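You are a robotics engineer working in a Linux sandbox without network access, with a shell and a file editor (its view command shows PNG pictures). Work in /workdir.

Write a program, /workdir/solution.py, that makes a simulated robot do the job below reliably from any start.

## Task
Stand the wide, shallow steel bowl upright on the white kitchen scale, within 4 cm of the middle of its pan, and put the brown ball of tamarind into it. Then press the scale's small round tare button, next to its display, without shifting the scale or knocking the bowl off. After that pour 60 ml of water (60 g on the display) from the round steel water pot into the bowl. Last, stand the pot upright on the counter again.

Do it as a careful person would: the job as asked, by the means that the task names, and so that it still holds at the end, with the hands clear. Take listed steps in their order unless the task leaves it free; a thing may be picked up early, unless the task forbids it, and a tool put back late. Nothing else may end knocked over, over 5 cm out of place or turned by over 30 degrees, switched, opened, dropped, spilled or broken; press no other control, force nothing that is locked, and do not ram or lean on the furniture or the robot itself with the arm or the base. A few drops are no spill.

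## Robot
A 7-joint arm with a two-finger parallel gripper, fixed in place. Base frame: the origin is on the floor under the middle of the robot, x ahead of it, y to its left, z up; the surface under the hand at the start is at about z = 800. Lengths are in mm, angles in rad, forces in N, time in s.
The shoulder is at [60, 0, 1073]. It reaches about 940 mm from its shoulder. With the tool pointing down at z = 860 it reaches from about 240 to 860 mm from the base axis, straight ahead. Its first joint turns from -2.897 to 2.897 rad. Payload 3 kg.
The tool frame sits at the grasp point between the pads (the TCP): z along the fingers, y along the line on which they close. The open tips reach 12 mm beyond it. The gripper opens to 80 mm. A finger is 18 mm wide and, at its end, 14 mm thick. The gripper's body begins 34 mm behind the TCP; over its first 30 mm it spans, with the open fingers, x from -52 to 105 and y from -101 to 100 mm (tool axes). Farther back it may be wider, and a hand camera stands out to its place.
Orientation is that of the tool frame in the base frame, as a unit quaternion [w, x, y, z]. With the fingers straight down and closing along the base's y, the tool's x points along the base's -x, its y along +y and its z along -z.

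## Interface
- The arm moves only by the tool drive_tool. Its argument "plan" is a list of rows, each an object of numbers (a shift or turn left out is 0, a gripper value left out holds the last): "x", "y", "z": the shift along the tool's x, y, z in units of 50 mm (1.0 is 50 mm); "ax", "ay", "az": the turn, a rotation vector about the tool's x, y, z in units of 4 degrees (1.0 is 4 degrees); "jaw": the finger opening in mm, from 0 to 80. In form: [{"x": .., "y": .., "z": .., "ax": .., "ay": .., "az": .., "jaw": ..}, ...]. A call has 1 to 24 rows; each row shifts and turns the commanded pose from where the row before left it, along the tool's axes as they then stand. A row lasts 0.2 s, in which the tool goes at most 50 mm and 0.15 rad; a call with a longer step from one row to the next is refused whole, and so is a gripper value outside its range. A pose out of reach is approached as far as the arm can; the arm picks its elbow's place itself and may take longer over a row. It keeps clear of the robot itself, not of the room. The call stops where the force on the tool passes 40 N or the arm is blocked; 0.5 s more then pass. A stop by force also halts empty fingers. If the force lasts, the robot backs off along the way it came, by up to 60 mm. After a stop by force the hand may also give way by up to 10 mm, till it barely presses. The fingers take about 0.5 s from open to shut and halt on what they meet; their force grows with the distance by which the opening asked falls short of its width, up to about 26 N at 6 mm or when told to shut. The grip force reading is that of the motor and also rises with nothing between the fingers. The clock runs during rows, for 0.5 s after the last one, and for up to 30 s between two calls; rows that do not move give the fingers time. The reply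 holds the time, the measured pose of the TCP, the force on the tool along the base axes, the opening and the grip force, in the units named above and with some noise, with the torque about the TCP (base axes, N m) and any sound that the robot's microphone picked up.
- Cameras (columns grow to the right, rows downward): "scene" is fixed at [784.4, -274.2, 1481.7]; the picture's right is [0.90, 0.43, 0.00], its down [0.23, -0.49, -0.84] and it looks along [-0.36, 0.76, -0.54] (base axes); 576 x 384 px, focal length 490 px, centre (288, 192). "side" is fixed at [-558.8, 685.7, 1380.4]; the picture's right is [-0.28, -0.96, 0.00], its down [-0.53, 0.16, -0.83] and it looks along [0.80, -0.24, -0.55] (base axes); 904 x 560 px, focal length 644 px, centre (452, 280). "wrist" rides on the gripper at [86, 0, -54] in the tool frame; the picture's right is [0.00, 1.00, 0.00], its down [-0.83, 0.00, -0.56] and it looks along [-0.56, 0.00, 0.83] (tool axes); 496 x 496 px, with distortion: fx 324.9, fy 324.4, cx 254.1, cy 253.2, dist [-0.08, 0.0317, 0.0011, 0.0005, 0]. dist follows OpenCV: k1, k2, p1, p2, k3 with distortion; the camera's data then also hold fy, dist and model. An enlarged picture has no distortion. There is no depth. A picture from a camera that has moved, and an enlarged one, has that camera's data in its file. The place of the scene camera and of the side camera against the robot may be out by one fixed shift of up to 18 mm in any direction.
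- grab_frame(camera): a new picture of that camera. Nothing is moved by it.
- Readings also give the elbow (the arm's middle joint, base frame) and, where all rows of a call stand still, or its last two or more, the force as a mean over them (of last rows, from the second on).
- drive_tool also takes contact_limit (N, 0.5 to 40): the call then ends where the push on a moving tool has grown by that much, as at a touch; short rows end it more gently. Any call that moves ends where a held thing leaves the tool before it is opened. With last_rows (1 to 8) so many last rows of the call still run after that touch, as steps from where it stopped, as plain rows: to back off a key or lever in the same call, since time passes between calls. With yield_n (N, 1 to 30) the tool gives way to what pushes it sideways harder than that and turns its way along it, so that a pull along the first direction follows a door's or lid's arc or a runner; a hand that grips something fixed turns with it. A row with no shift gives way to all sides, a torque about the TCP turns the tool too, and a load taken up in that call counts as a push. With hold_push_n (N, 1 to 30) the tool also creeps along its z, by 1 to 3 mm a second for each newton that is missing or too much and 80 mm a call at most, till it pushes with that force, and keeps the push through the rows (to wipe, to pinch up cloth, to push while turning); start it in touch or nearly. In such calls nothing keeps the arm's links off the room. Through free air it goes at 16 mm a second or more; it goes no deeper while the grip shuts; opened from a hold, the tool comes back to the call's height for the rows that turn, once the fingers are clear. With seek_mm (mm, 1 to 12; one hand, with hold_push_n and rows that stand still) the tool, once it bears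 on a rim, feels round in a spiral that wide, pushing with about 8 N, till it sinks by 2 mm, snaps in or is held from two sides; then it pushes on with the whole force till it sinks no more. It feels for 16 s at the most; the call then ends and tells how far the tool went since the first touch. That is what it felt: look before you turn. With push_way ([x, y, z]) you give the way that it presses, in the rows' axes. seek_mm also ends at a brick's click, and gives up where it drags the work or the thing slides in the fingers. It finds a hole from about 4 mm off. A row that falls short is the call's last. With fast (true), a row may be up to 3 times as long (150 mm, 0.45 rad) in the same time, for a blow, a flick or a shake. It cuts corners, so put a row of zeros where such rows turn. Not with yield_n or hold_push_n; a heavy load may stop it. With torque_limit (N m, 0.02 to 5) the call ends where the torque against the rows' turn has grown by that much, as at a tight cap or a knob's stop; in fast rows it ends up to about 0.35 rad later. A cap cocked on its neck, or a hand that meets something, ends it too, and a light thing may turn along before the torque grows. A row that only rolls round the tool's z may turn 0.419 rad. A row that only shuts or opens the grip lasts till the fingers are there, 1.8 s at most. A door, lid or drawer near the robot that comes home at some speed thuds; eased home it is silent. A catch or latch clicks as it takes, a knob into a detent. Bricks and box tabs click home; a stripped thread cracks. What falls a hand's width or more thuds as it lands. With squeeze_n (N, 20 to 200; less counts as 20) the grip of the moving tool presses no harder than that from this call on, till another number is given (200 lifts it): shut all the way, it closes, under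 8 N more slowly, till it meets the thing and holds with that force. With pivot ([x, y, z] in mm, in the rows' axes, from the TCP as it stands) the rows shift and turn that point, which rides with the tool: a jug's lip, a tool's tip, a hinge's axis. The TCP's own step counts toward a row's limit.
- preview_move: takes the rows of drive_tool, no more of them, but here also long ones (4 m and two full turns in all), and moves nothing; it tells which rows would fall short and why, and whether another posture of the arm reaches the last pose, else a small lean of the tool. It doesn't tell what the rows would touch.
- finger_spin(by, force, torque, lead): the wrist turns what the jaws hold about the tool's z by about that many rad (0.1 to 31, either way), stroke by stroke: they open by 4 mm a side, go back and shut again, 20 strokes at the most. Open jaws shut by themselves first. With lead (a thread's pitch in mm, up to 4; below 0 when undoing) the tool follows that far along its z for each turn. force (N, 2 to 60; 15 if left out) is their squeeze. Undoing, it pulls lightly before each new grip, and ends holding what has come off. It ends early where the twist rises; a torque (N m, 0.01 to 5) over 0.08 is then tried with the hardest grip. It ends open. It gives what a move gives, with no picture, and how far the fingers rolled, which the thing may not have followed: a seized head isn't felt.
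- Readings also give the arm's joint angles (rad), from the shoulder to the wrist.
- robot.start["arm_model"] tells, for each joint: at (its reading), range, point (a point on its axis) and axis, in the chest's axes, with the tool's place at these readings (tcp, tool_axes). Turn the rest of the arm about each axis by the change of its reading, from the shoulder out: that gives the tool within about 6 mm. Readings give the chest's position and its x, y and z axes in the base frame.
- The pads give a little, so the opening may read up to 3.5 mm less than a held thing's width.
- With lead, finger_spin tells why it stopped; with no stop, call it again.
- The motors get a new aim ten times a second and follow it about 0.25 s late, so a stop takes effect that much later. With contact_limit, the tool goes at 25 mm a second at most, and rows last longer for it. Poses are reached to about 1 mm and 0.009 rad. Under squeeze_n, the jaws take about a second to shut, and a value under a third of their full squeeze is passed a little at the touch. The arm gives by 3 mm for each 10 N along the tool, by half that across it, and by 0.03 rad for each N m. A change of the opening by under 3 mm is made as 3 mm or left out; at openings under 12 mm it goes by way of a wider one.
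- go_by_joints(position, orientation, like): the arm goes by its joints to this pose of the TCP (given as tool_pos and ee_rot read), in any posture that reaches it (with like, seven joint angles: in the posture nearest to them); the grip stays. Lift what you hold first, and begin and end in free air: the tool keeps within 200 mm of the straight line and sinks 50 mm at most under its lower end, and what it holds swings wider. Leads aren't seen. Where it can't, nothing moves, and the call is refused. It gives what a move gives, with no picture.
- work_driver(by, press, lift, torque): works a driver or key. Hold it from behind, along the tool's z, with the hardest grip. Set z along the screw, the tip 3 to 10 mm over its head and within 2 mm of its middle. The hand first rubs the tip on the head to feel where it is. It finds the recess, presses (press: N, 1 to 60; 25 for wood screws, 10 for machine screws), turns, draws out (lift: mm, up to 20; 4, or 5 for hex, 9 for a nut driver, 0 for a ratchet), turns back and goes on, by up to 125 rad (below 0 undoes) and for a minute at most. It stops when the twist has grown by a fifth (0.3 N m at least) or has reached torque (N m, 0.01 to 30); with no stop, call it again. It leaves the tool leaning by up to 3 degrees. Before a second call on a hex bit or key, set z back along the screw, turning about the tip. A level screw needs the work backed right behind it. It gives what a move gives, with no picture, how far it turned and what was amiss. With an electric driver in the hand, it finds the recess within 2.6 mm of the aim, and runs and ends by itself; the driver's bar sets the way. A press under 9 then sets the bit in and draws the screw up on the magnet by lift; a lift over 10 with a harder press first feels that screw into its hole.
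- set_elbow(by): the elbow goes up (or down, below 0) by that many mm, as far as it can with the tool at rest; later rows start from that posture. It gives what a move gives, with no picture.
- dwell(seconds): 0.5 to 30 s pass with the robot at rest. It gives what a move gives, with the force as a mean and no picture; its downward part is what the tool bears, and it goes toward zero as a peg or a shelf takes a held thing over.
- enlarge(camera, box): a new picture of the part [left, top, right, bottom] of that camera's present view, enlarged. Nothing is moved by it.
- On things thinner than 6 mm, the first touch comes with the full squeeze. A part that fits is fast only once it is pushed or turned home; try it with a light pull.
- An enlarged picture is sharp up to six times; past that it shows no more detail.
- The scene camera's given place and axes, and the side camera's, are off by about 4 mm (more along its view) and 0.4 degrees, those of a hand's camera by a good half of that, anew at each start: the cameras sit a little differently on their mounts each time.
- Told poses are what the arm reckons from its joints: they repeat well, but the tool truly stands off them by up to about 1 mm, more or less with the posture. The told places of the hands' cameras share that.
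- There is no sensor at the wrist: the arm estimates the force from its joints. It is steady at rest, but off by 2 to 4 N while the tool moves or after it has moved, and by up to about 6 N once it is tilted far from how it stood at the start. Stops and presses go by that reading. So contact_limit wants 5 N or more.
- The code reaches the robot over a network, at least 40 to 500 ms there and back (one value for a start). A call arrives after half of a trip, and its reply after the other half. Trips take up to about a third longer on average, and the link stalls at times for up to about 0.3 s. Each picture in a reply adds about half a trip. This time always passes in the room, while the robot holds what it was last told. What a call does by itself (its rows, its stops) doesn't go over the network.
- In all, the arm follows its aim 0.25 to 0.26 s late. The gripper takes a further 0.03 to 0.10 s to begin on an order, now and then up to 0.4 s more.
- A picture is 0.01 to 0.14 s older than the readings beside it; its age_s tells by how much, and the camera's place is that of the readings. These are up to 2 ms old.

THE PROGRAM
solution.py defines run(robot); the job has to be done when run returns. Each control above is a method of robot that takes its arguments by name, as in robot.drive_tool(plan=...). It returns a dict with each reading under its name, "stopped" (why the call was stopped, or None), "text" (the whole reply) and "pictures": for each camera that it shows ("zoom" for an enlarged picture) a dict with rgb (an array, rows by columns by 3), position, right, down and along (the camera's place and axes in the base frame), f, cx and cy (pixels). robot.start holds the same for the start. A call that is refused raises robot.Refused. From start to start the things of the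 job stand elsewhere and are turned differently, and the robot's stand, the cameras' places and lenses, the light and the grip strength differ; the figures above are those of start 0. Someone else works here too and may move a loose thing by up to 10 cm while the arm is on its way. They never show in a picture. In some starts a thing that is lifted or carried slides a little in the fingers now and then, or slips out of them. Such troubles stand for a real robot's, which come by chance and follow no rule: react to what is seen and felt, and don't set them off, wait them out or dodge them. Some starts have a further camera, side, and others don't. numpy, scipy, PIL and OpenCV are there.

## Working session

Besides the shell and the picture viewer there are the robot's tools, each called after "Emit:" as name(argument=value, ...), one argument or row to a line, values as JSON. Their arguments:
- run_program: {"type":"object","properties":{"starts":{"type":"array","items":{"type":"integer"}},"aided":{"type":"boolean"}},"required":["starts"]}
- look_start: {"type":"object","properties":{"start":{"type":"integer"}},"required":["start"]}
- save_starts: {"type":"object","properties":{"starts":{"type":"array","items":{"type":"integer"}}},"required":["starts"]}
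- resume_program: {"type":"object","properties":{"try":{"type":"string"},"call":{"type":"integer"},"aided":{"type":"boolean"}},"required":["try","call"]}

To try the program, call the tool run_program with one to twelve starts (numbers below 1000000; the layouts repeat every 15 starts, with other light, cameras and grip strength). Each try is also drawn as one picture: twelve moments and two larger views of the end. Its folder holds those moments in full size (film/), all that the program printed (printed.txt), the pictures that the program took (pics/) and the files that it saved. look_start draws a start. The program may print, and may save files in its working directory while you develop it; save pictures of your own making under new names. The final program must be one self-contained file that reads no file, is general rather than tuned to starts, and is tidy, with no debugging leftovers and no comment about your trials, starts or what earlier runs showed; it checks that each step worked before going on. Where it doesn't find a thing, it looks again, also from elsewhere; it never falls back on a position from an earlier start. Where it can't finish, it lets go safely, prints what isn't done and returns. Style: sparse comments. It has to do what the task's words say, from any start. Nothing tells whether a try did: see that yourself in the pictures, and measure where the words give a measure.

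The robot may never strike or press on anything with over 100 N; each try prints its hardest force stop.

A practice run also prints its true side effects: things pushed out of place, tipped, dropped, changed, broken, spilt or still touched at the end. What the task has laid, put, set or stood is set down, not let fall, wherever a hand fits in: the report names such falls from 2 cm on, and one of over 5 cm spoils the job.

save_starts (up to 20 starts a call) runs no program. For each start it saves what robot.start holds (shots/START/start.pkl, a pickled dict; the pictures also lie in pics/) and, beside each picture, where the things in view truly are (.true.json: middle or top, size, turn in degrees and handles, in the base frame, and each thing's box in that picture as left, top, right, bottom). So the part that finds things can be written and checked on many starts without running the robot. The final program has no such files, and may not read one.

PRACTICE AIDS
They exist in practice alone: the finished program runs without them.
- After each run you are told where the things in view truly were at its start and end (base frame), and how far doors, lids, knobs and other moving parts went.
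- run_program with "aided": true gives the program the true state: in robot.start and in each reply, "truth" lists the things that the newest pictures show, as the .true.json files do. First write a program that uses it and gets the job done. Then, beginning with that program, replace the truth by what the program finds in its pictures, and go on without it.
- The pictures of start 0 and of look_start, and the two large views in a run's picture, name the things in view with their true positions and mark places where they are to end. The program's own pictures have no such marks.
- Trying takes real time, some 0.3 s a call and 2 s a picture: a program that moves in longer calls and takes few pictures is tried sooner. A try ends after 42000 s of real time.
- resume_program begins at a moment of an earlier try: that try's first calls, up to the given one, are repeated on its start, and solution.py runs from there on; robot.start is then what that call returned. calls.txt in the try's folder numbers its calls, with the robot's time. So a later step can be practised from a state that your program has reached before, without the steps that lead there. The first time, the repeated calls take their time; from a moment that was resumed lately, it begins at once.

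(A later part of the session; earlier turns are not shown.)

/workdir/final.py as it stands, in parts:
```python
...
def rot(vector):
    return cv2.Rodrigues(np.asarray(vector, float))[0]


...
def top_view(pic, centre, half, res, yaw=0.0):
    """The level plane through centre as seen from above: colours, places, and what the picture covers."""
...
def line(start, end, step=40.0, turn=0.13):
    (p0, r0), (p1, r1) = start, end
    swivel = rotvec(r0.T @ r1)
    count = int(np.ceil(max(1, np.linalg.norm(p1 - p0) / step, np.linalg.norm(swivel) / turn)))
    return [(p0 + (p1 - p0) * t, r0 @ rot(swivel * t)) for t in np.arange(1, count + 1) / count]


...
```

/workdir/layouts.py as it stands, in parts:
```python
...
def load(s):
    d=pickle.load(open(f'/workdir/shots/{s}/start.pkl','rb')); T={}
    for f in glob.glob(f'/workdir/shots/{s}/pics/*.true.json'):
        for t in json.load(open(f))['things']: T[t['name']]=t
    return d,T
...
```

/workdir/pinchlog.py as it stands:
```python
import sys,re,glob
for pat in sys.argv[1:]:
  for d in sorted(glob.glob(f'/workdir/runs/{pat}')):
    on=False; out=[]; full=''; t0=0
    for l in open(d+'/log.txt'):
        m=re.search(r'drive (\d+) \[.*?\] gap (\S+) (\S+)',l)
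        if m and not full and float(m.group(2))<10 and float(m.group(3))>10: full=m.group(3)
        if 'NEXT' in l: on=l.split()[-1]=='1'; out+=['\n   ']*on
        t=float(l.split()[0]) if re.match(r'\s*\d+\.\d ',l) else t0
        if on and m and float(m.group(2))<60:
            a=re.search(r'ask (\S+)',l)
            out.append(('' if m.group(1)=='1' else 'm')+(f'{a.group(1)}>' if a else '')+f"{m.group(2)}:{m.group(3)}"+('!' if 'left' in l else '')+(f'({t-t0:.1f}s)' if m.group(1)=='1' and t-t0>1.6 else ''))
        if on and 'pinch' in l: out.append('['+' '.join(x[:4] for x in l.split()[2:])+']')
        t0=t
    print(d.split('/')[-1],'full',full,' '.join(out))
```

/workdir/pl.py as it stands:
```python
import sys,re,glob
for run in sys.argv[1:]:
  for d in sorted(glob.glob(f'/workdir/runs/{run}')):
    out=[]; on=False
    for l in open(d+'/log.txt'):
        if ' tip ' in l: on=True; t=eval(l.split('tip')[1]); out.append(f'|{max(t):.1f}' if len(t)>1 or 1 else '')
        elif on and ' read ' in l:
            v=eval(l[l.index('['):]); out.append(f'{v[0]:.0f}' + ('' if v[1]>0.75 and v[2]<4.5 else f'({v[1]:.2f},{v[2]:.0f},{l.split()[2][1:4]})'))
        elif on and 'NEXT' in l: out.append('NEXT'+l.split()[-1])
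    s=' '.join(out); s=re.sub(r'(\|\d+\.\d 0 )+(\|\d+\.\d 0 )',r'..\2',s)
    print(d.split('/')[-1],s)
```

Emit:
run_program(
  starts=[109,110,111,112,113,114,115,116,117,118,119,120],
  aided=true,
)

```text
start 109: the program ran to its end; ended at 219 s after 171 calls; force stops 0; side effects: none; picture: runs/026_start109/film.png
truly, at the start (base frame, mm): steel small bowl middle [133.0, 599.0, 829.0], turned -67.0 degrees; kitchen scale pan top [338.0, 498.0, 818.0], turned -12.0 degrees; tamarind pulp middle [283.0, 743.0, 812.0], turned 61.0 degrees; kitchen scale tare button middle [369.0, 384.0, 819.0], slid to -0.0 (shut 0.0, open 2.0); steel water pot middle [476.0, 26.0, 854.0], turned -80.0 degrees; granite counter top [382.0, 523.0, 800.0], turned -45.0 degrees; kitchen scale middle [334.0, 480.0, 809.0], turned -12.0 degrees
truly, at the end (base frame, mm): steel small bowl middle [337.0, 509.0, 847.0], turned -86.0 degrees; kitchen scale pan top [338.0, 498.0, 818.0], turned -12.0 degrees; tamarind pulp middle [337.0, 512.0, 834.0], turned 51.0 degrees; kitchen scale tare button middle [369.0, 384.0, 819.0], slid to -0.0 (shut 0.0, open 2.0); steel water pot middle [475.0, 33.0, 854.0], turned -83.0 degrees; granite counter top [382.0, 523.0, 800.0], turned -45.0 degrees; kitchen scale middle [334.0, 480.0, 809.0], turned -12.0 degrees; garlic middle [599.0, 419.0, 816.0], turned -45.0 degrees
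truly, parts that move: kitchen scale tare button slides from 0 (shut) to 2 (open) mm: -0 at the start, -0 to 1.3 on the way, -0 at the end; purifier switch turns from 0 (shut) to 30 (open) degrees: 0 at the start, 0 to 0 on the way, 0 at the end; big burner knob turns from 0 (shut) to 180 (open) degrees: 0 at the start, 0 to 0 on the way, 0 at the end; stove side top drawer slides from 0 (shut) to 368 (open) mm: 0 at the start, 0 to 0 on the way, 0 at the end

start 110: the program ran to its end; ended at 268 s after 150 calls; force stops 0; side effects: none; picture: runs/026_start110/film.png
truly, at the start (base frame, mm): steel small bowl middle [192.0, 607.0, 829.0], turned -154.0 degrees; kitchen scale pan top [388.0, 486.0, 818.0], turned -45.0 degrees; tamarind pulp middle [138.0, 850.0, 812.0], turned -162.0 degrees; kitchen scale tare button middle [353.0, 373.0, 819.0], slid to -0.0 (shut 0.0, open 2.0); steel water pot middle [643.0, 187.0, 854.0], turned 91.0 degrees; granite counter top [417.0, 559.0, 800.0], turned -45.0 degrees; kitchen scale middle [375.0, 473.0, 809.0], turned -45.0 degrees
truly, at the end (base frame, mm): steel small bowl middle [379.0, 479.0, 847.0], turned -164.0 degrees; kitchen scale pan top [388.0, 486.0, 818.0], turned -45.0 degrees; tamarind pulp middle [376.0, 477.0, 834.0], turned 171.0 degrees; kitchen scale tare button middle [353.0, 373.0, 819.0], slid to -0.0 (shut 0.0, open 2.0); steel water pot middle [642.0, 183.0, 854.0], turned 92.0 degrees; granite counter top [417.0, 559.0, 800.0], turned -45.0 degrees; kitchen scale middle [375.0, 473.0, 809.0], turned -45.0 degrees; garlic middle [637.0, 452.0, 816.0], turned -45.0 degrees
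truly, parts that move: kitchen scale tare button slides from 0 (shut) to 2 (open) mm: -0 at the start, -0 to 1.7 on the way, -0 at the end

start 111: the program ran to its end; ended at 292 s after 199 calls; force stops 0; side effects: none; picture: runs/026_start111/film.png
truly, at the start (base frame, mm): steel small bowl middle [497.0, 411.0, 829.0], turned -153.0 degrees; kitchen scale pan top [585.0, 174.0, 818.0], turned -74.0 degrees; tamarind pulp middle [495.0, 557.0, 812.0], turned 165.0 degrees; kitchen scale tare button middle [501.0, 92.0, 819.0], slid to -0.0 (shut 0.0, open 2.0); steel water pot middle [504.0, -194.0, 854.0], turned -51.0 degrees; granite counter top [640.0, 150.0, 800.0], turned -90.0 degrees; kitchen scale middle [568.0, 169.0, 809.0], turned -74.0 degrees
truly, at the end (base frame, mm): steel small bowl middle [596.0, 176.0, 847.0], turned -165.0 degrees; kitchen scale pan top [585.0, 174.0, 818.0], turned -73.0 degrees; tamarind pulp middle [601.0, 179.0, 834.0], turned 128.0 degrees; kitchen scale tare button middle [501.0, 92.0, 819.0], slid to -0.0 (shut 0.0, open 2.0); steel water pot middle [504.0, -195.0, 854.0], turned -46.0 degrees; granite counter top [640.0, 150.0, 800.0], turned -90.0 degrees; kitchen scale middle [568.0, 169.0, 809.0], turned -73.0 degrees; garlic middle [720.0, -17.0, 816.0], turned -90.0 degrees; sink side top drawer middle [516.0, 255.0, 614.0], slid to 0.0 (shut 0.0, open 368.0)
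truly, parts that move: kitchen scale tare button slides from 0 (shut) to 2 (open) mm: -0 at the start, -0 to 1.2 on the way, -0 at the end; sink side top drawer slides from 0 (shut) to 368 (open) mm: 0 at the start, 0 to 0 on the way, 0 at the end; sink side middle drawer slides from 0 (shut) to 368 (open) mm: 0 at the start, 0 to 0 on the way, 0 at the end; stove side top drawer slides from 0 (shut) to 368 (open) mm: 0 at the start, 0 to 0 on the way, 0 at the end; big burner knob turns from 0 (shut) to 180 (open) degrees: 0 at the start, 0 to 0 on the way, 0 at the end

start 112: the program ran to its end; ended at 326 s after 207 calls; force stops 0; side effects: none; picture: runs/026_start112/film.png
truly, at the start (base frame, mm): steel small bowl middle [114.0, 443.0, 829.0], turned -127.0 degrees; kitchen scale pan top [333.0, 518.0, 818.0], turned 0.0 degrees; tamarind pulp middle [-4.0, 840.0, 812.0], turned 170.0 degrees; kitchen scale tare button middle [388.0, 414.0, 819.0], slid to -0.0 (shut 0.0, open 2.0); steel water pot middle [701.0, 322.0, 854.0], turned 17.0 degrees; granite counter top [350.0, 590.0, 800.0], turned 0.0 degrees; kitchen scale middle [333.0, 500.0, 809.0], turned 0.0 degrees
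truly, at the end (base frame, mm): steel small bowl middle [336.0, 525.0, 847.0], turned -141.0 degrees; kitchen scale pan top [333.0, 518.0, 818.0], turned 0.0 degrees; tamarind pulp middle [342.0, 523.0, 834.0], turned 129.0 degrees; kitchen scale tare button middle [388.0, 414.0, 819.0], slid to -0.0 (shut 0.0, open 2.0); steel water pot middle [683.0, 321.0, 854.0], turned -9.0 degrees; granite counter top [350.0, 590.0, 800.0], turned 0.0 degrees; kitchen scale middle [333.0, 500.0, 809.0], turned 0.0 degrees; garlic middle [533.0, 670.0, 816.0], turned 0.0 degrees
truly, parts that move: kitchen scale tare button slides from 0 (shut) to 2 (open) mm: -0 at the start, -0 to 1.4 on the way, -0 at the end; purifier switch turns from 0 (shut) to 30 (open) degrees: 0 at the start, 0 to 0 on the way, 0 at the end; stove side top drawer slides from 0 (shut) to 368 (open) mm: 0 at the start, 0 to 0 on the way, 0 at the end; sink side top drawer slides from 0 (shut) to 368 (open) mm: 0 at the start, 0 to 0 on the way, 0 at the end

start 113: the program ran to its end; ended at 17 s after 12 calls; force stops 0; side effects: none; picture: runs/026_start113/film.png
truly, at the start (base frame, mm): steel small bowl middle [491.0, -161.0, 829.0], turned 38.0 degrees; kitchen scale pan top [401.0, -358.0, 818.0], turned -118.0 degrees; tamarind pulp middle [681.0, -176.0, 812.0], turned -168.0 degrees; kitchen scale tare button middle [283.0, -357.0, 819.0], slid to -0.0 (shut 0.0, open 2.0); steel water pot middle [158.0, -260.0, 854.0], turned 137.0 degrees; granite counter top [453.0, -382.0, 800.0], turned -135.0 degrees; kitchen scale middle [385.0, -349.0, 809.0], turned -118.0 degrees
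truly, at the end (base frame, mm): steel small bowl middle [491.0, -161.0, 829.0], turned 38.0 degrees; kitchen scale pan top [401.0, -358.0, 818.0], turned -118.0 degrees; tamarind pulp middle [681.0, -176.0, 812.0], turned -168.0 degrees; kitchen scale tare button middle [283.0, -357.0, 819.0], slid to -0.0 (shut 0.0, open 2.0); steel water pot middle [158.0, -260.0, 854.0], turned 137.0 degrees; granite counter top [453.0, -382.0, 800.0], turned -135.0 degrees; kitchen scale middle [385.0, -349.0, 809.0], turned -118.0 degrees; garlic middle [384.0, -596.0, 816.0], turned -135.0 degrees
truly, parts that move: kitchen scale tare button slides from 0 (shut) to 2 (open) mm: -0 at the start, -0 to -0 on the way, -0 at the end
Not done: stand the bowl on the scale; put the tamarind into the bowl; tare the scale; pour the water and stand the pot back. Reason: the hand cannot get at the bowl.

start 114: the program ran to its end; ended at 214 s after 155 calls; force stops 0; side effects: none; picture: runs/026_start114/film.png
truly, at the start (base frame, mm): steel small bowl middle [134.0, 637.0, 829.0], turned 146.0 degrees; kitchen scale pan top [364.0, 545.0, 818.0], turned -64.0 degrees; tamarind pulp middle [90.0, 760.0, 812.0], turned 84.0 degrees; kitchen scale tare button middle [294.0, 450.0, 819.0], slid to -0.0 (shut 0.0, open 2.0); steel water pot middle [525.0, 291.0, 854.0], turned -42.0 degrees; granite counter top [417.0, 559.0, 800.0], turned -45.0 degrees; kitchen scale middle [348.0, 538.0, 809.0], turned -64.0 degrees
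truly, at the end (base frame, mm): steel small bowl middle [355.0, 547.0, 847.0], turned 138.0 degrees; kitchen scale pan top [364.0, 545.0, 818.0], turned -64.0 degrees; tamarind pulp middle [357.0, 546.0, 834.0], turned 58.0 degrees; kitchen scale tare button middle [294.0, 450.0, 819.0], slid to -0.0 (shut 0.0, open 2.0); steel water pot middle [524.0, 291.0, 854.0], turned -40.0 degrees; granite counter top [417.0, 559.0, 800.0], turned -45.0 degrees; kitchen scale middle [348.0, 538.0, 809.0], turned -64.0 degrees; garlic middle [593.0, 496.0, 816.0], turned -45.0 degrees
truly, parts that move: kitchen scale tare button slides from 0 (shut) to 2 (open) mm: -0 at the start, -0 to 1.1 on the way, -0 at the end

start 115: the program ran to its end; ended at 211 s after 151 calls; force stops 0; side effects: none; picture: runs/026_start115/film.png
truly, at the start (base frame, mm): steel small bowl middle [173.0, 463.0, 829.0], turned 38.0 degrees; kitchen scale pan top [403.0, 586.0, 818.0], turned 7.0 degrees; tamarind pulp middle [-17.0, 833.0, 812.0], turned -34.0 degrees; kitchen scale tare button middle [470.0, 490.0, 819.0], slid to -0.0 (shut 0.0, open 2.0); steel water pot middle [709.0, 509.0, 854.0], turned 56.0 degrees; granite counter top [400.0, 640.0, 800.0], turned 0.0 degrees; kitchen scale middle [405.0, 568.0, 809.0], turned 7.0 degrees
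truly, at the end (base frame, mm): steel small bowl middle [403.0, 589.0, 847.0], turned 17.0 degrees; kitchen scale pan top [403.0, 586.0, 818.0], turned 7.0 degrees; tamarind pulp middle [398.0, 590.0, 834.0], turned -55.0 degrees; kitchen scale tare button middle [470.0, 490.0, 819.0], slid to -0.0 (shut 0.0, open 2.0); steel water pot middle [708.0, 513.0, 854.0], turned 50.0 degrees; granite counter top [400.0, 640.0, 800.0], turned 0.0 degrees; kitchen scale middle [405.0, 568.0, 809.0], turned 7.0 degrees; garlic middle [568.0, 720.0, 816.0], turned 0.0 degrees; sink side top drawer middle [295.0, 516.0, 614.0], slid to 0.0 (shut 0.0, open 368.0)
truly, parts that move: kitchen scale tare button slides from 0 (shut) to 2 (open) mm: -0 at the start, -0 to 1.3 on the way, -0 at the end; sink side top drawer slides from 0 (shut) to 368 (open) mm: 0 at the start, 0 to 0 on the way, 0 at the end; sink side middle drawer slides from 0 (shut) to 368 (open) mm: 0 at the start, 0 to 0 on the way, 0 at the end; purifier switch turns from 0 (shut) to 30 (open) degrees: 0 at the start, 0 to 0 on the way, 0 at the end; purifier tap turns from 0 (shut) to 90 (open) degrees: 0 at the start, 0 to 0 on the way, 0 at the end; sink tap turns from 0 (shut) to 90 (open) degrees: 0 at the start, 0 to 0 on the way, 0 at the end

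start 116: the program ran to its end; ended at 234 s after 190 calls; force stops 0; side effects: none; picture: runs/026_start116/film.png
truly, at the start (base frame, mm): steel small bowl middle [356.0, 279.0, 829.0], turned 20.0 degrees; kitchen scale pan top [565.0, 211.0, 818.0], turned -45.0 degrees; tamarind pulp middle [414.0, 661.0, 812.0], turned -86.0 degrees; kitchen scale tare button middle [530.0, 99.0, 819.0], slid to -0.0 (shut 0.0, open 2.0); steel water pot middle [870.0, 59.0, 854.0], turned 30.0 degrees; granite counter top [594.0, 240.0, 800.0], turned -45.0 degrees; kitchen scale middle [552.0, 199.0, 809.0], turned -45.0 degrees
truly, at the end (base frame, mm): steel small bowl middle [565.0, 212.0, 847.0], turned -2.0 degrees; kitchen scale pan top [565.0, 211.0, 818.0], turned -45.0 degrees; tamarind pulp middle [563.0, 216.0, 834.0], turned -126.0 degrees; kitchen scale tare button middle [530.0, 99.0, 819.0], slid to -0.0 (shut 0.0, open 2.0); steel water pot middle [869.0, 54.0, 854.0], turned 31.0 degrees; kitchen scale middle [552.0, 199.0, 809.0], turned -45.0 degrees; garlic middle [814.0, 177.0, 816.0], turned -45.0 degrees; sink side top drawer middle [432.0, 227.0, 614.0], slid to 0.0 (shut 0.0, open 368.0)
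truly, parts that move: kitchen scale tare button slides from 0 (shut) to 2 (open) mm: -0 at the start, -0 to 1.5 on the way, -0 at the end; sink side top drawer slides from 0 (shut) to 368 (open) mm: 0 at the start, 0 to 0 on the way, 0 at the end; sink side middle drawer slides from 0 (shut) to 368 (open) mm: 0 at the start, 0 to 0 on the way, 0 at the end; purifier switch turns from 0 (shut) to 30 (open) degrees: 0 at the start, 0 to 0 on the way, 0 at the end

start 117: the program ran to its end; ended at 229 s after 191 calls; force stops 0; side effects: none; picture: runs/026_start117/film.png
truly, at the start (base frame, mm): steel small bowl middle [110.0, 590.0, 829.0], turned -60.0 degrees; kitchen scale pan top [335.0, 532.0, 818.0], turned -32.0 degrees; tamarind pulp middle [314.0, 730.0, 812.0], turned 153.0 degrees; kitchen scale tare button middle [327.0, 414.0, 819.0], slid to -0.0 (shut 0.0, open 2.0); steel water pot middle [487.0, 361.0, 854.0], turned 43.0 degrees; granite counter top [382.0, 523.0, 800.0], turned -45.0 degrees; kitchen scale middle [325.0, 516.0, 809.0], turned -32.0 degrees; garlic middle [561.0, 420.0, 816.0], turned -45.0 degrees
truly, at the end (base frame, mm): steel small bowl middle [340.0, 543.0, 847.0], turned -102.0 degrees; kitchen scale pan top [335.0, 532.0, 818.0], turned -32.0 degrees; tamarind pulp middle [342.0, 546.0, 834.0], turned 148.0 degrees; kitchen scale tare button middle [327.0, 414.0, 819.0], slid to -0.0 (shut 0.0, open 2.0); steel water pot middle [486.0, 359.0, 854.0], turned 54.0 degrees; granite counter top [382.0, 523.0, 800.0], turned -45.0 degrees; kitchen scale middle [325.0, 516.0, 809.0], turned -32.0 degrees; garlic middle [561.0, 420.0, 816.0], turned -45.0 degrees
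truly, parts that move: kitchen scale tare button slides from 0 (shut) to 2 (open) mm: -0 at the start, -0 to 1.3 on the way, -0 at the end; sink side top drawer slides from 0 (shut) to 368 (open) mm: 0 at the start, 0 to 0 on the way, 0 at the end; purifier switch turns from 0 (shut) to 30 (open) degrees: 0 at the start, 0 to 0 on the way, 0 at the end

start 118: the program ran to its end; ended at 220 s after 153 calls; force stops 0; side effects: none; picture: runs/026_start118/film.png
truly, at the start (base frame, mm): steel small bowl middle [78.0, 583.0, 829.0], turned -129.0 degrees; kitchen scale pan top [364.0, 538.0, 818.0], turned -41.0 degrees; tamarind pulp middle [76.0, 811.0, 812.0], turned -23.0 degrees; kitchen scale tare button middle [337.0, 424.0, 819.0], slid to -0.0 (shut 0.0, open 2.0); steel water pot middle [525.0, 123.0, 854.0], turned -20.0 degrees; granite counter top [382.0, 523.0, 800.0], turned -45.0 degrees; kitchen scale middle [352.0, 525.0, 809.0], turned -41.0 degrees
truly, at the end (base frame, mm): steel small bowl middle [359.0, 535.0, 847.0], turned -168.0 degrees; kitchen scale pan top [364.0, 538.0, 818.0], turned -41.0 degrees; tamarind pulp middle [376.0, 521.0, 834.0], turned -52.0 degrees; kitchen scale tare button middle [337.0, 424.0, 819.0], slid to -0.0 (shut 0.0, open 2.0); steel water pot middle [526.0, 120.0, 854.0], turned -27.0 degrees; granite counter top [382.0, 523.0, 800.0], turned -45.0 degrees; kitchen scale middle [352.0, 525.0, 809.0], turned -41.0 degrees; garlic middle [561.0, 458.0, 816.0], turned -45.0 degrees
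truly, parts that move: kitchen scale tare button slides from 0 (shut) to 2 (open) mm: -0 at the start, -0 to 0.9 on the way, -0 at the end; big burner knob turns from 0 (shut) to 180 (open) degrees: 0 at the start, 0 to 0 on the way, 0 at the end

start 119: the program ran to its end; ended at 202 s after 158 calls; force stops 1, the hardest at 40 N; side effects: none; picture: runs/026_start119/film.png
truly, at the start (base frame, mm): steel small bowl middle [107.0, 541.0, 829.0], turned -27.0 degrees; kitchen scale pan top [403.0, 418.0, 818.0], turned -69.0 degrees; tamarind pulp middle [253.0, 694.0, 812.0], turned 121.0 degrees; kitchen scale tare button middle [327.0, 328.0, 819.0], slid to -0.0 (shut 0.0, open 2.0); steel water pot middle [595.0, 175.0, 854.0], turned 70.0 degrees; granite counter top [417.0, 488.0, 800.0], turned -45.0 degrees; kitchen scale middle [387.0, 411.0, 809.0], turned -69.0 degrees
truly, at the end (base frame, mm): steel small bowl middle [407.0, 418.0, 847.0], turned -54.0 degrees; kitchen scale pan top [403.0, 418.0, 818.0], turned -69.0 degrees; tamarind pulp middle [409.0, 422.0, 834.0], turned 104.0 degrees; kitchen scale tare button middle [327.0, 328.0, 819.0], slid to -0.0 (shut 0.0, open 2.0); steel water pot middle [596.0, 177.0, 854.0], turned 66.0 degrees; granite counter top [417.0, 488.0, 800.0], turned -45.0 degrees; kitchen scale middle [387.0, 411.0, 809.0], turned -69.0 degrees; garlic middle [636.0, 424.0, 816.0], turned -45.0 degrees; sink side top drawer middle [255.0, 475.0, 614.0], slid to 0.0 (shut 0.0, open 368.0)
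truly, parts that move: kitchen scale tare button slides from 0 (shut) to 2 (open) mm: -0 at the start, -0 to 1.3 on the way, -0 at the end; sink side top drawer slides from 0 (shut) to 368 (open) mm: 0 at the start, 0 to 0 on the way, 0 at the end; purifier switch turns from 0 (shut) to 30 (open) degrees: 0 at the start, 0 to 0 on the way, 0 at the end; sink side middle drawer slides from 0 (shut) to 368 (open) mm: 0 at the start, 0 to 0 on the way, 0 at the end

start 120: the program ran to its end; ended at 231 s after 171 calls; force stops 0; side effects: tamarind ball broken; picture: runs/026_start120/film.png
truly, at the start (base frame, mm): steel small bowl middle [104.0, 604.0, 829.0], turned -64.0 degrees; kitchen scale pan top [359.0, 526.0, 818.0], turned 0.0 degrees; tamarind pulp middle [175.0, 711.0, 812.0], turned 143.0 degrees; kitchen scale tare button middle [414.0, 422.0, 819.0], slid to -0.0 (shut 0.0, open 2.0); steel water pot middle [628.0, 278.0, 854.0], turned 161.0 degrees; granite counter top [382.0, 523.0, 800.0], turned -45.0 degrees; kitchen scale middle [359.0, 508.0, 809.0], turned 0.0 degrees
truly, at the end (base frame, mm): steel small bowl middle [357.0, 523.0, 847.0], turned -92.0 degrees; kitchen scale pan top [359.0, 526.0, 818.0], turned 0.0 degrees; tamarind pulp middle [356.0, 523.0, 834.0], turned 126.0 degrees; kitchen scale tare button middle [414.0, 422.0, 819.0], slid to -0.0 (shut 0.0, open 2.0); steel water pot middle [627.0, 278.0, 854.0], turned 162.0 degrees; granite counter top [382.0, 523.0, 800.0], turned -45.0 degrees; kitchen scale middle [359.0, 508.0, 809.0], turned 0.0 degrees; garlic middle [556.0, 462.0, 816.0], turned -45.0 degrees
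truly, parts that move: kitchen scale tare button slides from 0 (shut) to 2 (open) mm: -0 at the start, -0 to 1.3 on the way, -0 at the end; big burner knob turns from 0 (shut) to 180 (open) degrees: 0 at the start, 0 to 0 on the way, 0 at the end
```

```bash
cd /workdir; python3 pinchlog.py '026_*' | sed -E 's/ [45][0-9]\.[0-9]>[0-9.]+:0\.[0-2]//g' | cut -c1-700; python3 pl.py '026_*'; cat runs/026_start113/log.txt | cut -c1-220
```

```text
026_start109 full 21.9 
    45.1>45.2:0.4 43.6>44.2:2.6 [48.1 True] m44.2:2.0 m44.2:2.7 m44.2:2.5 m49.1:0.1 m49.1:0.1
026_start110 full 30.9 
   (1.7s) 48.0>48.4:2.1 47.0>47.0:10.4 47.7>45.8:23.9 48.4>48.6:1.0 [48.0 True] m48.6:1.8 m48.6:0.5 m48.6:1.2 m48.6:1.8 m52.6:0.0 52.6:0.0
026_start111 full 37.6 
    42.8>42.8:0.6 41.3>39.0:2.3! [44.3 True] m41.1:0.2 m49.1:0.1 
    41.0>41.1:0.5 39.5>40.0:3.7 [36.5 True] m39.0:0.0! m47.1:0.0 m47.1:0.0 
    39.4>39.6:5.8 [42.4 True] m39.6:5.7 m39.6:6.1 m39.6:6.4 m39.6:6.2 m43.6:0.1 m43.6:0.1
026_start112 full 21.2 
   (1.6s) 42.0>42.6:1.9 41.0>42.2:3.4 [42.0 True] m42.2:3.5 m42.2:4.0 m42.2:3.1 m42.2:3.2 m46.2:0.1 m46.2:0.1
026_start113 full  
026_start114 full 42.8 
    39.3>40.3:6.1 [43.8 True] m40.3:5.9 m40.3:6.6 40.3:6.0 m40.3:5.7 m44.3:0.0 m44.3:0.0
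026_start115 full 41.5 
    50.6>50.9:0.3!(1.7s) 41.1>41.2:1.7 [42.1 True] m41.2:1.4 m41.2:1.1 m41.2:1.5 m41.2:1.4 m45.2:0.1 m45.2:0.1
026_start116 full 35.9 
   (1.6s) 43.0>43.0:0.6 41.5>41.8:2.8 [46.0 True] m41.8:3.0 m41.8:3.2 m41.8:2.9 m41.8:2.8 m46.8:0.0 m46.8:0.0
026_start117 full 41.9 
    40.5>41.0:5.4 [45.0 True] m41.0:5.1 m41.0:5.7 m41.0:5.6 m46.0:0.0 m46.0:0.1
026_start118 full 29.2 
    48.3>48.4:1.7 47.3>44.6:21.4! 48.0>48.0:1.4 [51.3 True] m48.0:1.7 m48.0:0.7 m48.0:1.2 m48.0:1.2 m52.1:0.1 52.1:0.1
026_start119 full 27.2 
    46.0>46.0:0.5 41.5>42.1:1.9 40.5>41.0:4.3 [43.0 True] m41.0:4.1 m41.0:3.4 m41.0:3.6 m46.0:0.0 m46.0:0.1
026_start120 full 41.2 
   ! 39.2>39.4:0.9 38.2>38.8:10.7 38.9>39.1:0.0 37.9>38.4:0.4(5.6s) 36.9>33.8:26.4! 37.6>38.1:0.1 36.6>35.6:6.1 [43.2 True] m35.6:5.2 m35.6:6.3 m35.6:5.5 m40.6:0.1 m40.6:0.1
026_start109 |38.0 ..|57.5 0 |60.0 2 |62.5 20 |65.5 36 36 36 43 43 43 43 43 |67.5 57 57 57 57 57 |66.3 60 60 60 60 60 |0.0 60 60 60 60 60 NEXTNone
026_start110 |38.0 ..|55.0 0 |57.5 9 |61.7 31 38 38 38 38 38 |64.5 60 60 60 60 60 |0.0 60 60 60 60 60 NEXTNone
026_start111 |38.0 ..|62.5 0 |65.0 4 |69.8 29 |71.8 49 55 55 55 55 55 |72.2 62 62 62 62 62 |0.0 62 62 62 62 62 NEXTNone
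026_start112 |38.0 ..|62.5 0 |65.0 2 |67.5 15 |71.1 30 31 37 37 37 37 37 |74.0 55 55 55 55 55 |73.1 60 60 60 60 60 |0.0 60 60 60 60 60 NEXTNone
026_start113 
026_start114 |38.0 ..|60.0 0 |62.5 10 |66.6 32 37 37 37 37 37 |69.5 59 59 59 59 59 |0.0 59 59 59 59 59 NEXTNone
026_start115 |38.0 ..|55.0 0 |57.5 2 |60.0 18 |63.2 38 37 44 44 44 44 44 |65.0 60 60 60 60 60 |0.0 60 60 60 60 60 NEXTNone
026_start116 |38.0 ..|62.5 0 |65.0 6 |69.6 32 38 38 38 38 38 |72.3 57 57 57 57 57 |71.0 60 60 60 60 60 |0.0 60 60 60 60 60 NEXTNone
026_start117 |38.0 ..|57.5 0 |60.0 12 |63.9 33 34 33 34 |66.8 60 60 60 60 60 |0.0 60 60 60 60 60 NEXTNone
026_start118 |38.0 ..|60.0 0 |62.5 3 |67.4 28 |69.5 39 39 38 38 |71.7 59 62 62 |0.0 62 62 62 62 62 NEXTNone
026_start119 |38.0 ..|62.5 0 |65.0 4 |69.8 31 30 37 37 37 37 37 |72.7 61 61 61 61 61 |0.0 61 61 61 61 61 NEXTNone
026_start120 |38.0 ..|62.5 0 |65.0 2 |67.5 14 |71.2 33 30 33 33 |74.3 60 60 60 60 60 |0.0 60 60 60 60 60 NEXTNone
   0.0 likely scale [array([ 390., -348.]), array([ 324., -372.]), array([ 456., -372.])] err [5. 1.]
   2.4   #1 drive 3 [ 482.  -124.  1179.7] gap 80.0 0.0 F [-0.8, 1.2, 1.7] q [-0.4 -0.4  0.1  2.2  0.   1.3 -0. ] 
   4.9   #3 drive 6 [ 362.9 -320.8 1181. ] gap 80.0 0.1 F [0.4, 0.0, 0.4] q [-0.7 -0.4 -0.1  2.2 -0.   1.3  0. ] 
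   7.4   #5 drive 7 [ 125.5 -436.3 1180.7] gap 80.0 0.0 F [0.8, 0.6, 0.2] q [-1.  -0.4 -0.4  2.2 -0.1  1.3  0.1] 
   7.4 likely scale [array([ 384., -348.]), array([ 318., -372.]), array([ 450., -372.])] err [-1.  1.]
   7.4 likely bowl [array([ 485., -165.]), array([220., 510.]), array([ 680., -120.])] err [-6. -4.]
   7.4 likely pot [array([ 460. , -157.5]), array([ 167.5, -255. ]), array([ 100., -275.])] err [302.  102.5]
   7.4 likely tamarind [array([ 676.6, -176.6]), array([ 377.6, -587.9]), array([   5.4, -911. ])] err [-4.4 -0.6]
  15.6   #9 drive 8 [ 344.5 -305.3 1029.4] gap 80.0 0.0 F [-0.8, 1.5, 1.2] q [-0.7 -0.3 -0.2  2.5 -0.1  0.9  0.1] 
  15.6     fit_scale p009_wrist 0.89 [ 381.2 -348.5  818. ] 242.0
  15.6 spot scale p009_wrist True [ 381.2 -348.5  800. ] err [-3.8  0.5]
  15.6     fit_scale p010_scene 0.92 [ 395.9 -341.4  818. ] 242.0
  15.6     fit_scale p011_side 0.69 [ 364.6 -357.3  818. ] 242.0
  15.6     rim p011_side 39.0 0.32 [ 433.1 -190.2  907. ]
  15.6     rim p011_side 39.0 0.34 [ 421.  -192.1  925. ]
  15.6 spot pot p011_side False [ 460.  -157.5  800. ] err [302.  102.5]
  15.6     rim p011_side 60.0 0.23 [ 389.8 -359.9  857. ]
  15.6     rim p011_side 60.0 0.23 [ 332.6 -319.3  875. ]
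  15.6 spot bowl p011_side False [ 485. -165.  800.] err [-6. -4.]
  15.6 NEXT 0
```

```bash
cd /workdir; cat > tamtab.py <<'E'
import sys,re,glob,pickle,numpy as np,cv2
sys.path.insert(0,'.')
import final as F
ims=[]
for d in sorted(glob.glob('runs/02[356]_*')+glob.glob('runs/018_*')):
    try: L=open(d+'/log.txt').read().split('\n')
    except: continue
    last=None; seq=[]
    for i,l in enumerate(L):
        m=re.search(r'spot tamarind (p\d+_wrist) True',l)
        if m: prev,last=last,m.group(1); seq=[]
        m=re.search(r'drive 1 \[(.*?)\] gap (\S+) (\S+)',l)
        if m and last: seq.append((float(m.group(2)),float(m.group(3)),'left' in l,np.array(m.group(1).split(),float)))
        if ' pinch ' in l and last:
            pic=pickle.load(open(f'{d}/{last}.pkl','rb')); t=pic['truth'].get('tamarind pulp')
            if not t: continue
            yaw=[v for k,v in t.items() if 'turn' in k][0]
            a=(np.degrees(np.arctan2(pic['right'][1],pic['right'][0]))-yaw)%180
            first=[g for g,f,_,_ in seq if f>0.8]
            off=seq[-1][3]-np.array(t['centre']); r=np.array(pic['right']); 
            rel=F.rot(-F.UP*np.radians(yaw))@off
            print(d[5:], 'angle %3.0f'%a, 'first',first[:1],'maxF',max(f for _,f,_,_ in seq),'left',sum(s[2] for s in seq),'rel',rel.round(1),t.get('size'))
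            p2=pickle.load(open(f'{d}/{prev}.pkl','rb'))
            v=F.top_view(p2,np.array(t['centre'],float)+[0,0,3],40,0.4,np.radians(yaw))[0]
            v=np.clip(v*(200/np.percentile(v,99)),0,255).astype(np.uint8).copy()
            c=np.array([100,100]); u=np.array([np.cos(np.radians(a)),-np.sin(np.radians(a))])
            cv2.line(v,tuple((c+70*u).astype(int).tolist()),tuple((c+90*u).astype(int).tolist()),(255,0,0) if max(f for _,f,_,_ in seq)>10 else (0,255,0),2)
            cv2.putText(v,d[5:].replace('start',''),(2,12),0,0.45,(255,255,0))
            ims.append(v); last=None
while len(ims)%8: ims.append(ims[0]*0)
cv2.imwrite('v/tams.png',np.vstack([np.hstack(ims[i:i+8]) for i in range(0,len(ims),8)])[...,::-1])
E
python3 tamtab.py
```

```text
Traceback (most recent call last):
  File "/workdir/tamtab.py", line 17, in <module>
    yaw=[v for k,v in t.items() if 'turn' in k][0]
        ~~~~~~~~~~~~~~~~~~~~~~~~~~~~~~~~~~~~~~~^^^
IndexError: list index out of range
```

View /workdir/v/tams.png

```text
The path /workdir/v/tams.png does not exist. Please provide a valid path.
```

```bash
cd /workdir; python3 -c "
import pickle
p=pickle.load(open('runs/026_start120/p012_wrist.pkl','rb')) if 0 else None
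import glob
p=pickle.load(open(sorted(glob.glob('runs/026_start120/p*wrist.pkl'))[8],'rb'))
print(p['truth']['tamarind pulp'])"
```

```text
{'name': 'tamarind pulp', 'centre': [175.0, 711.0, 812.0], 'size': [50.0, 50.0, 30.0], 'yaw': 143.0, 'tilt': 22, 'foot_top_z': [786.0, 839.0]}
```

```bash
cd /workdir; sed -i "s/yaw=\[v for k,v in t.items() if 'turn' in k\]\[0\]/yaw=t['yaw']/; s/t.get('size'))/t.get('tilt'))/" tamtab.py; python3 tamtab.py
```

```text
018_start4 angle  74 first [44.7] maxF 5.8 left 0 rel [0.3 4.  4.9] 22
018_start5 angle 162 first [47.0] maxF 5.9 left 0 rel [-2.   4.9  6.6] 22
018_start6 angle  60 first [40.9] maxF 12.9 left 1 rel [-1.1  1.1  4.1] 22
018_start7 angle  25 first [42.0] maxF 5.4 left 0 rel [0.8 2.  5.4] 26
018_start8 angle  33 first [43.2] maxF 4.9 left 0 rel [0.5 1.9 4.9] 22
018_start9 angle  51 first [41.1] maxF 6.3 left 0 rel [-5.2  2.3  4.4] 22
023_start11 angle  41 first [41.9] maxF 5.0 left 0 rel [-1.4  1.7  3.3] 22
023_start12 angle  57 first [40.7] maxF 5.7 left 0 rel [-2.5  3.8  4.6] 22
023_start13 angle  38 first [43.1] maxF 5.3 left 1 rel [1.2 0.8 5.7] 22
023_start14 angle  59 first [40.9] maxF 5.5 left 1 rel [-1.4  1.   4.2] 22
023_start3 angle  36 first [40.3] maxF 32.7 left 1 rel [0.6 5.8 2.9] 26
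023_start8 angle  33 first [41.6] maxF 4.9 left 0 rel [0.1 1.4 4.6] 22
025_start104 angle  59 first [38.5] maxF 17.0 left 2 rel [-3.7  4.8  4.8] 22
025_start105 angle  52 first [41.0] maxF 5.0 left 0 rel [-5.1  3.8  3.7] 22
025_start2 angle  40 first [41.8] maxF 4.7 left 0 rel [0.1 1.7 4.2] 22
025_start6 angle  60 first [42.5] maxF 5.2 left 1 rel [-1.4  0.5  5. ] 22
026_start109 angle  74 first [44.2] maxF 2.6 left 0 rel [-1.6  1.1  3.4] 22
026_start110 angle 162 first [48.4] maxF 23.9 left 0 rel [-3.   3.9  7.1] 22
026_start111 angle  45 first [39.0] maxF 2.3 left 1 rel [-1.2  4.6  5.2] 22
026_start111 angle  28 first [40.0] maxF 3.7 left 0 rel [-0.7  0.4  4.8] 26
026_start111 angle  49 first [39.6] maxF 5.8 left 0 rel [-1.8  3.1  4.8] 22
026_start112 angle  25 first [42.6] maxF 3.4 left 0 rel [3.  4.7 4.7] 26
026_start114 angle  51 first [40.3] maxF 6.1 left 0 rel [-2.   1.3  3.8] 22
026_start115 angle  64 first [41.2] maxF 1.7 left 1 rel [2.5 1.6 5.5] 22
026_start116 angle  41 first [41.8] maxF 2.8 left 0 rel [-1.7  1.   3.5] 22
026_start117 angle  57 first [41.0] maxF 5.4 left 0 rel [0.5 0.3 3.8] 22
026_start118 angle  98 first [48.4] maxF 21.4 left 1 rel [-2.4 -2.1  6.5] 22
026_start119 angle  59 first [42.1] maxF 4.3 left 0 rel [-1.8  3.   3.9] 22
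026_start120 angle  52 first [39.4] maxF 26.4 left 2 rel [1.3 0.8 6.1] 22
```

View /workdir/v/tams.png

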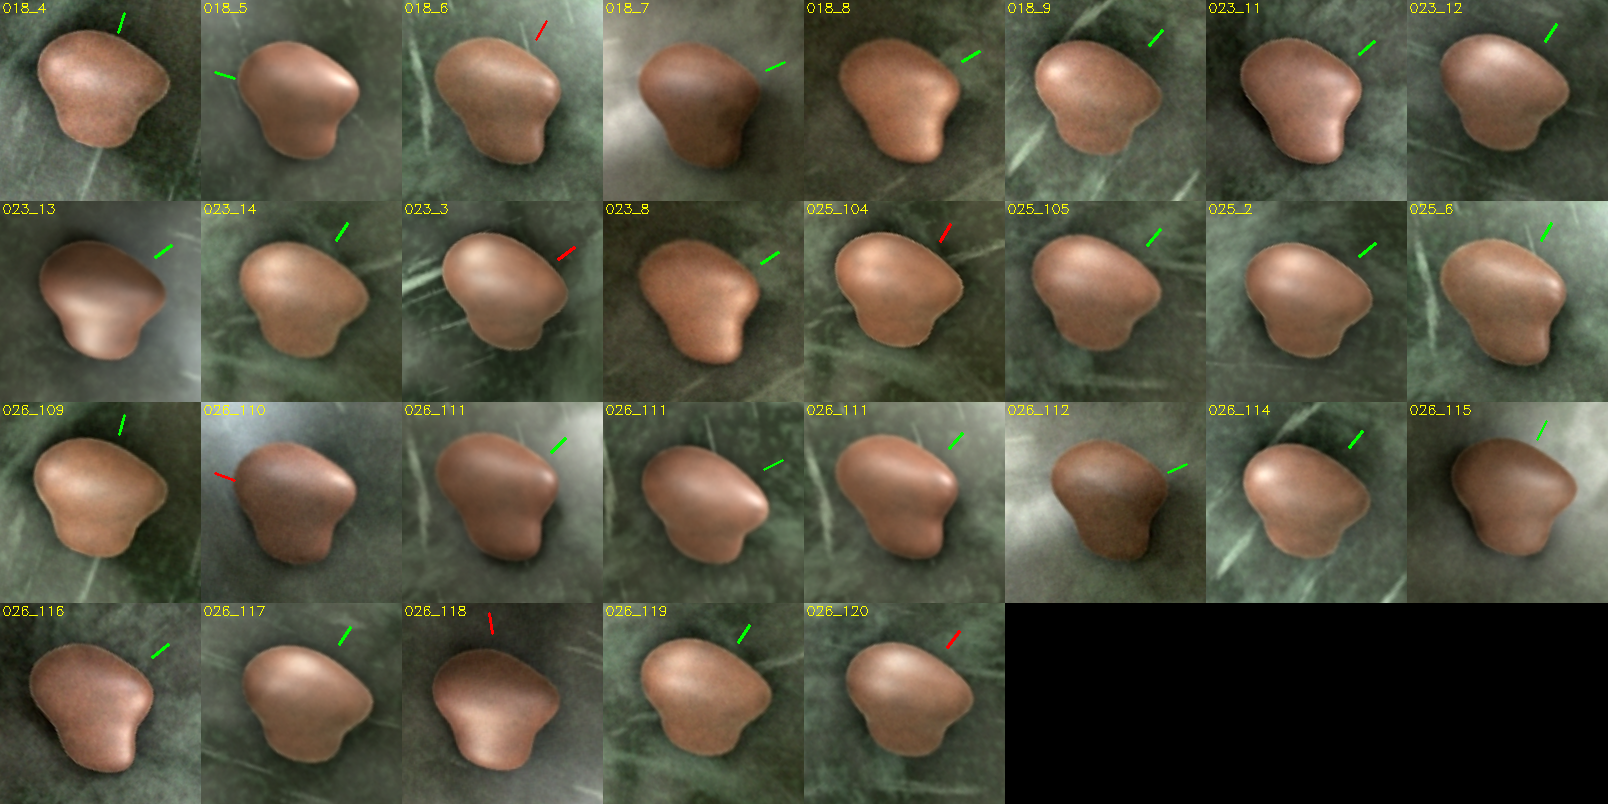

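```bash
cd /workdir; grep -n -E "ask|pinch|tamarind" runs/026_start120/log.txt | cut -c1-170 | sed -n 5,45p; sed -n 28,40p runs/026_start120/calls.txt | cut -c1-200
```

```text
55:  48.4 spot tamarind p020_wrist True [172.5 709.6 800. ] err [-2.5 -1.4]
57:  50.2 spot tamarind p021_wrist True [172.6 708.9 800. ] err [-2.4 -2.1]
59:  54.5   #39 drive 1 [173.5 710.8 817.1] gap 54.9 0.0 ask 54.7 F [2.9, 1.2, -0.3] q [ 1.1  0.9  0.4  1.4 -0.4  0.9 -0.2] 
60:  55.5   #40 drive 1 [173.5 710.8 817. ] gap 49.9 0.0 ask 49.2 F [2.9, 1.0, -0.3] q [ 1.1  0.9  0.4  1.4 -0.4  0.9 -0.2] 
61:  56.4   #41 drive 1 [173.5 710.8 817. ] gap 53.0 0.1 ask 53.2 F [3.0, 1.2, -0.3] q [ 1.1  0.9  0.4  1.4 -0.4  0.9 -0.2] 
62:  57.2   #42 drive 1 [173.5 710.8 817. ] gap 48.0 0.2 ask 47.7 F [2.9, 1.0, -0.4] q [ 1.1  0.9  0.4  1.4 -0.4  0.9 -0.2] 
63:  58.6   #43 drive 1 [173.5 710.8 817. ] gap 52.1 0.0 ask 51.7 F [2.8, 1.1, -0.1] q [ 1.1  0.9  0.4  1.4 -0.4  0.9 -0.2] 
64:  59.7   #44 drive 1 [173.5 710.8 817. ] gap 47.1 0.1 ask 46.2 F [3.0, 1.2, -0.1] q [ 1.1  0.9  0.4  1.4 -0.4  0.9 -0.2] 
65:  61.0   #45 drive 1 [173.5 710.8 817. ] gap 49.9 0.0 ask 50.2 F [2.8, 1.3, -0.5] q [ 1.1  0.9  0.4  1.4 -0.4  0.9 -0.2] 
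66:  62.1   #46 drive 1 [173.5 710.8 817. ] gap 45.0 0.2 ask 44.7 F [2.9, 1.2, -0.3] q [ 1.1  0.9  0.4  1.4 -0.4  0.9 -0.2] 
67:  63.5   #47 drive 1 [173.5 710.8 817. ] gap 49.0 0.1 ask 48.7 F [3.0, 1.1, -0.4] q [ 1.1  0.9  0.4  1.4 -0.4  0.9 -0.2] 
68:  64.4   #48 drive 1 [173.4 710.8 817. ] gap 44.0 0.1 ask 43.2 F [2.8, 1.1, -0.3] q [ 1.1  0.9  0.4  1.4 -0.4  0.9 -0.2] 
69:  65.3   #49 drive 1 [173.5 710.8 817. ] gap 47.1 0.1 ask 47.2 F [2.9, 1.0, -0.3] q [ 1.1  0.9  0.4  1.4 -0.4  0.9 -0.2] 
70:  66.3   #50 drive 1 [173.5 710.8 817. ] gap 41.9 0.0 ask 41.7 F [3.0, 1.0, -0.5] q [ 1.1  0.9  0.4  1.4 -0.4  0.9 -0.2] 
71:  67.2   #51 drive 1 [173.5 710.8 817. ] gap 45.9 0.0 ask 45.7 F [3.2, 0.9, -0.3] q [ 1.1  0.9  0.4  1.4 -0.4  0.9 -0.2] 
72:  68.5   #52 drive 1 [173.5 710.9 817.3] gap 40.0 0.1 ask 40.2 F [3.0, 0.7, -0.5] q [ 1.1  0.9  0.4  1.4 -0.4  0.9 -0.2] STOP stopped in row 1: the held thing left the
73:  69.3   #53 drive 1 [173.4 710.8 817.3] gap 45.0 0.0 ask 44.7 F [3.2, 0.9, -0.3] q [ 1.1  0.9  0.4  1.4 -0.4  0.9 -0.2] 
74:  70.4   #54 drive 1 [173.4 710.9 817.3] gap 39.4 0.9 ask 39.2 F [3.0, 0.9, -0.3] q [ 1.1  0.9  0.4  1.4 -0.4  0.9 -0.2] 
75:  71.5   #55 drive 1 [173.4 710.9 817.3] gap 43.4 0.1 ask 43.7 F [3.1, 0.7, -0.5] q [ 1.1  0.9  0.4  1.4 -0.4  0.9 -0.2] 
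76:  72.4   #56 drive 1 [173.4 710.8 817.3] gap 38.8 10.7 ask 38.2 F [3.2, 0.7, 0.2] q [ 1.1  0.9  0.4  1.4 -0.4  0.9 -0.2] 
77:  73.4   #57 drive 1 [173.3 710.9 817.5] gap 44.3 0.0 ask 44.4 F [3.0, 0.5, 0.0] q [ 1.1  0.9  0.4  1.4 -0.4  0.9 -0.2] 
78:  74.5   #58 drive 1 [173.3 710.9 817.5] gap 39.1 0.0 ask 38.9 F [3.3, 0.4, -0.2] q [ 1.1  0.9  0.4  1.4 -0.4  0.9 -0.2] 
79:  75.6   #59 drive 1 [173.4 710.9 817.5] gap 43.1 0.0 ask 43.4 F [3.1, 0.3, -0.3] q [ 1.1  0.9  0.4  1.4 -0.4  0.9 -0.2] 
80:  81.2   #60 drive 1 [173.4 710.9 817.5] gap 38.4 0.4 ask 37.9 F [2.9, 0.6, 0.0] q [ 1.1  0.9  0.4  1.4 -0.4  0.9 -0.2] 
81:  82.1   #61 drive 1 [173.4 710.9 817.5] gap 42.2 0.1 ask 42.4 F [2.9, 0.6, 0.1] q [ 1.1  0.9  0.4  1.4 -0.4  0.9 -0.2] 
82:  83.5   #62 drive 1 [173.6 711.2 818.1] gap 33.8 26.4 ask 36.9 F [3.3, 0.9, 0.4] q [ 1.1  0.9  0.4  1.4 -0.4  0.9 -0.2] STOP stopped in row 1: the held thing left the
83:  84.3   #63 drive 1 [173.6 711.1 818. ] gap 43.1 0.0 ask 43.1 F [2.7, 0.5, -0.1] q [ 1.1  0.9  0.4  1.4 -0.4  0.9 -0.2] 
84:  85.2   #64 drive 1 [173.6 711.1 818.1] gap 38.1 0.1 ask 37.6 F [3.0, 0.4, -0.1] q [ 1.1  0.9  0.4  1.4 -0.4  0.9 -0.2] 
85:  86.3   #65 drive 1 [173.6 711.1 818.1] gap 41.9 0.1 ask 42.1 F [2.8, 0.5, -0.3] q [ 1.1  0.9  0.4  1.4 -0.4  0.9 -0.2] 
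86:  87.5   #66 drive 1 [173.5 711.1 818.1] gap 35.6 6.1 ask 36.6 F [2.6, 0.3, -0.1] q [ 1.1  0.9  0.4  1.4 -0.4  0.9 -0.2] 
87:  87.5 pinch 43.2 True
91:  94.1 inhand tamarind [1.7 0.6 5.5] {'centre': [357.0, 524.0, 912.0], 'yaw': 125.0, 'tilt': 26, 'foot_top_z': [883.0, 941.0]}
93:  99.2   #73 drive 1 [356.7 525.1 847.3] gap 40.6 0.0 ask 40.1 F [2.6, 0.7, -0.8] q [ 0.7  0.5  0.4  2.  -0.3  0.7 -0.2] 
106: 103.4 shows_tamarind True
112: 117.4   #85 drive 20 [410.6 426.2 833.3] gap 0.0 31.9 F [2.2, -0.7, 1.5] q [ 0.4  0.4  0.4  2.3  0.1  0.4 -1.4] STOP stopped in row 19: the force on the tool changed
135: 131.1   #96 drive 1 [596.8 269.6 899.5] gap 5.3 41.1 ask 0.0 F [2.6, 1.2, 2.4] q [ 0.3  0.3  0.1  2.3 -0.5  0.2 -0.9] 
136: 132.1   #97 drive 1 [596.8 269.6 898.2] gap 24.2 0.0 ask 24.0 F [2.6, 1.5, 0.9] q [ 0.3  0.3  0.1  2.3 -0.5  0.2 -1. ] 
138: 134.3   #99 drive 1 [599.4 262.7 900.1] gap 5.6 40.6 ask 0.0 F [2.7, 1.6, 2.0] q [ 0.1  0.3  0.3  2.3 -0.4  0.2 -1.3] 
139: 135.3   #100 drive 1 [599.2 262.5 899.7] gap 23.6 0.1 ask 24.0 F [2.1, 1.4, -0.1] q [ 0.1  0.3  0.3  2.3 -0.4  0.2 -1.3] 
141: 137.9   #102 drive 1 [595.4 277.2 898. ] gap 2.8 41.4 ask 0.0 F [1.6, 1.1, 0.9] q [ 0.5  0.3 -0.   2.2 -0.6  0.3 -0.6] 
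216: 215.4   #155 drive 21 [596.3 277.1 898. ] gap 2.8 41.5 F [0.7, 1.0, -2.8] q [ 0.4  0.3  0.   2.2 -0.6  0.3 -0.6] STOP stopped in row 11: the force on the tool change
28 40.4 s drive_tool
29 42.1 s drive_tool
30 43.2 s drive_tool
31 44.8 s drive_tool
32 45.0 s grab_frame
33 45.6 s enlarge
34 48.4 s drive_tool
35 48.6 s grab_frame
36 50.2 s drive_tool
37 50.4 s grab_frame
38 53.2 s drive_tool
39 54.5 s drive_tool
40 55.5 s drive_tool
```

```bash
cd /workdir; cat > exp_spin.py <<'E'
def run(robot):
    def show(tag, r):
        t=[x for x in r.get("truth",[]) if "tamarind" in x["name"]]
        print(tag, r["time"], r["tool_pos"], r["finger_gap"], r["finger_force"], r["stopped"], t[0] if t else "")
    r=robot.finger_spin(by=-0.1, force=5, lead=-1); show("spin", r); print(r["text"][:600])
    r=robot.dwell(seconds=1); show("dwell", r)
    r=robot.drive_tool(plan=[{"z":-0.2}]*8); show("lift", r)
    r=robot.dwell(seconds=1); show("dwell", r)
    r=robot.grab_frame(camera="wrist"); print([x for x in r.get("truth",[]) if "tamarind" in x["name"]])
E
cp exp_spin.py solution.py
```

```text
(no output)
```

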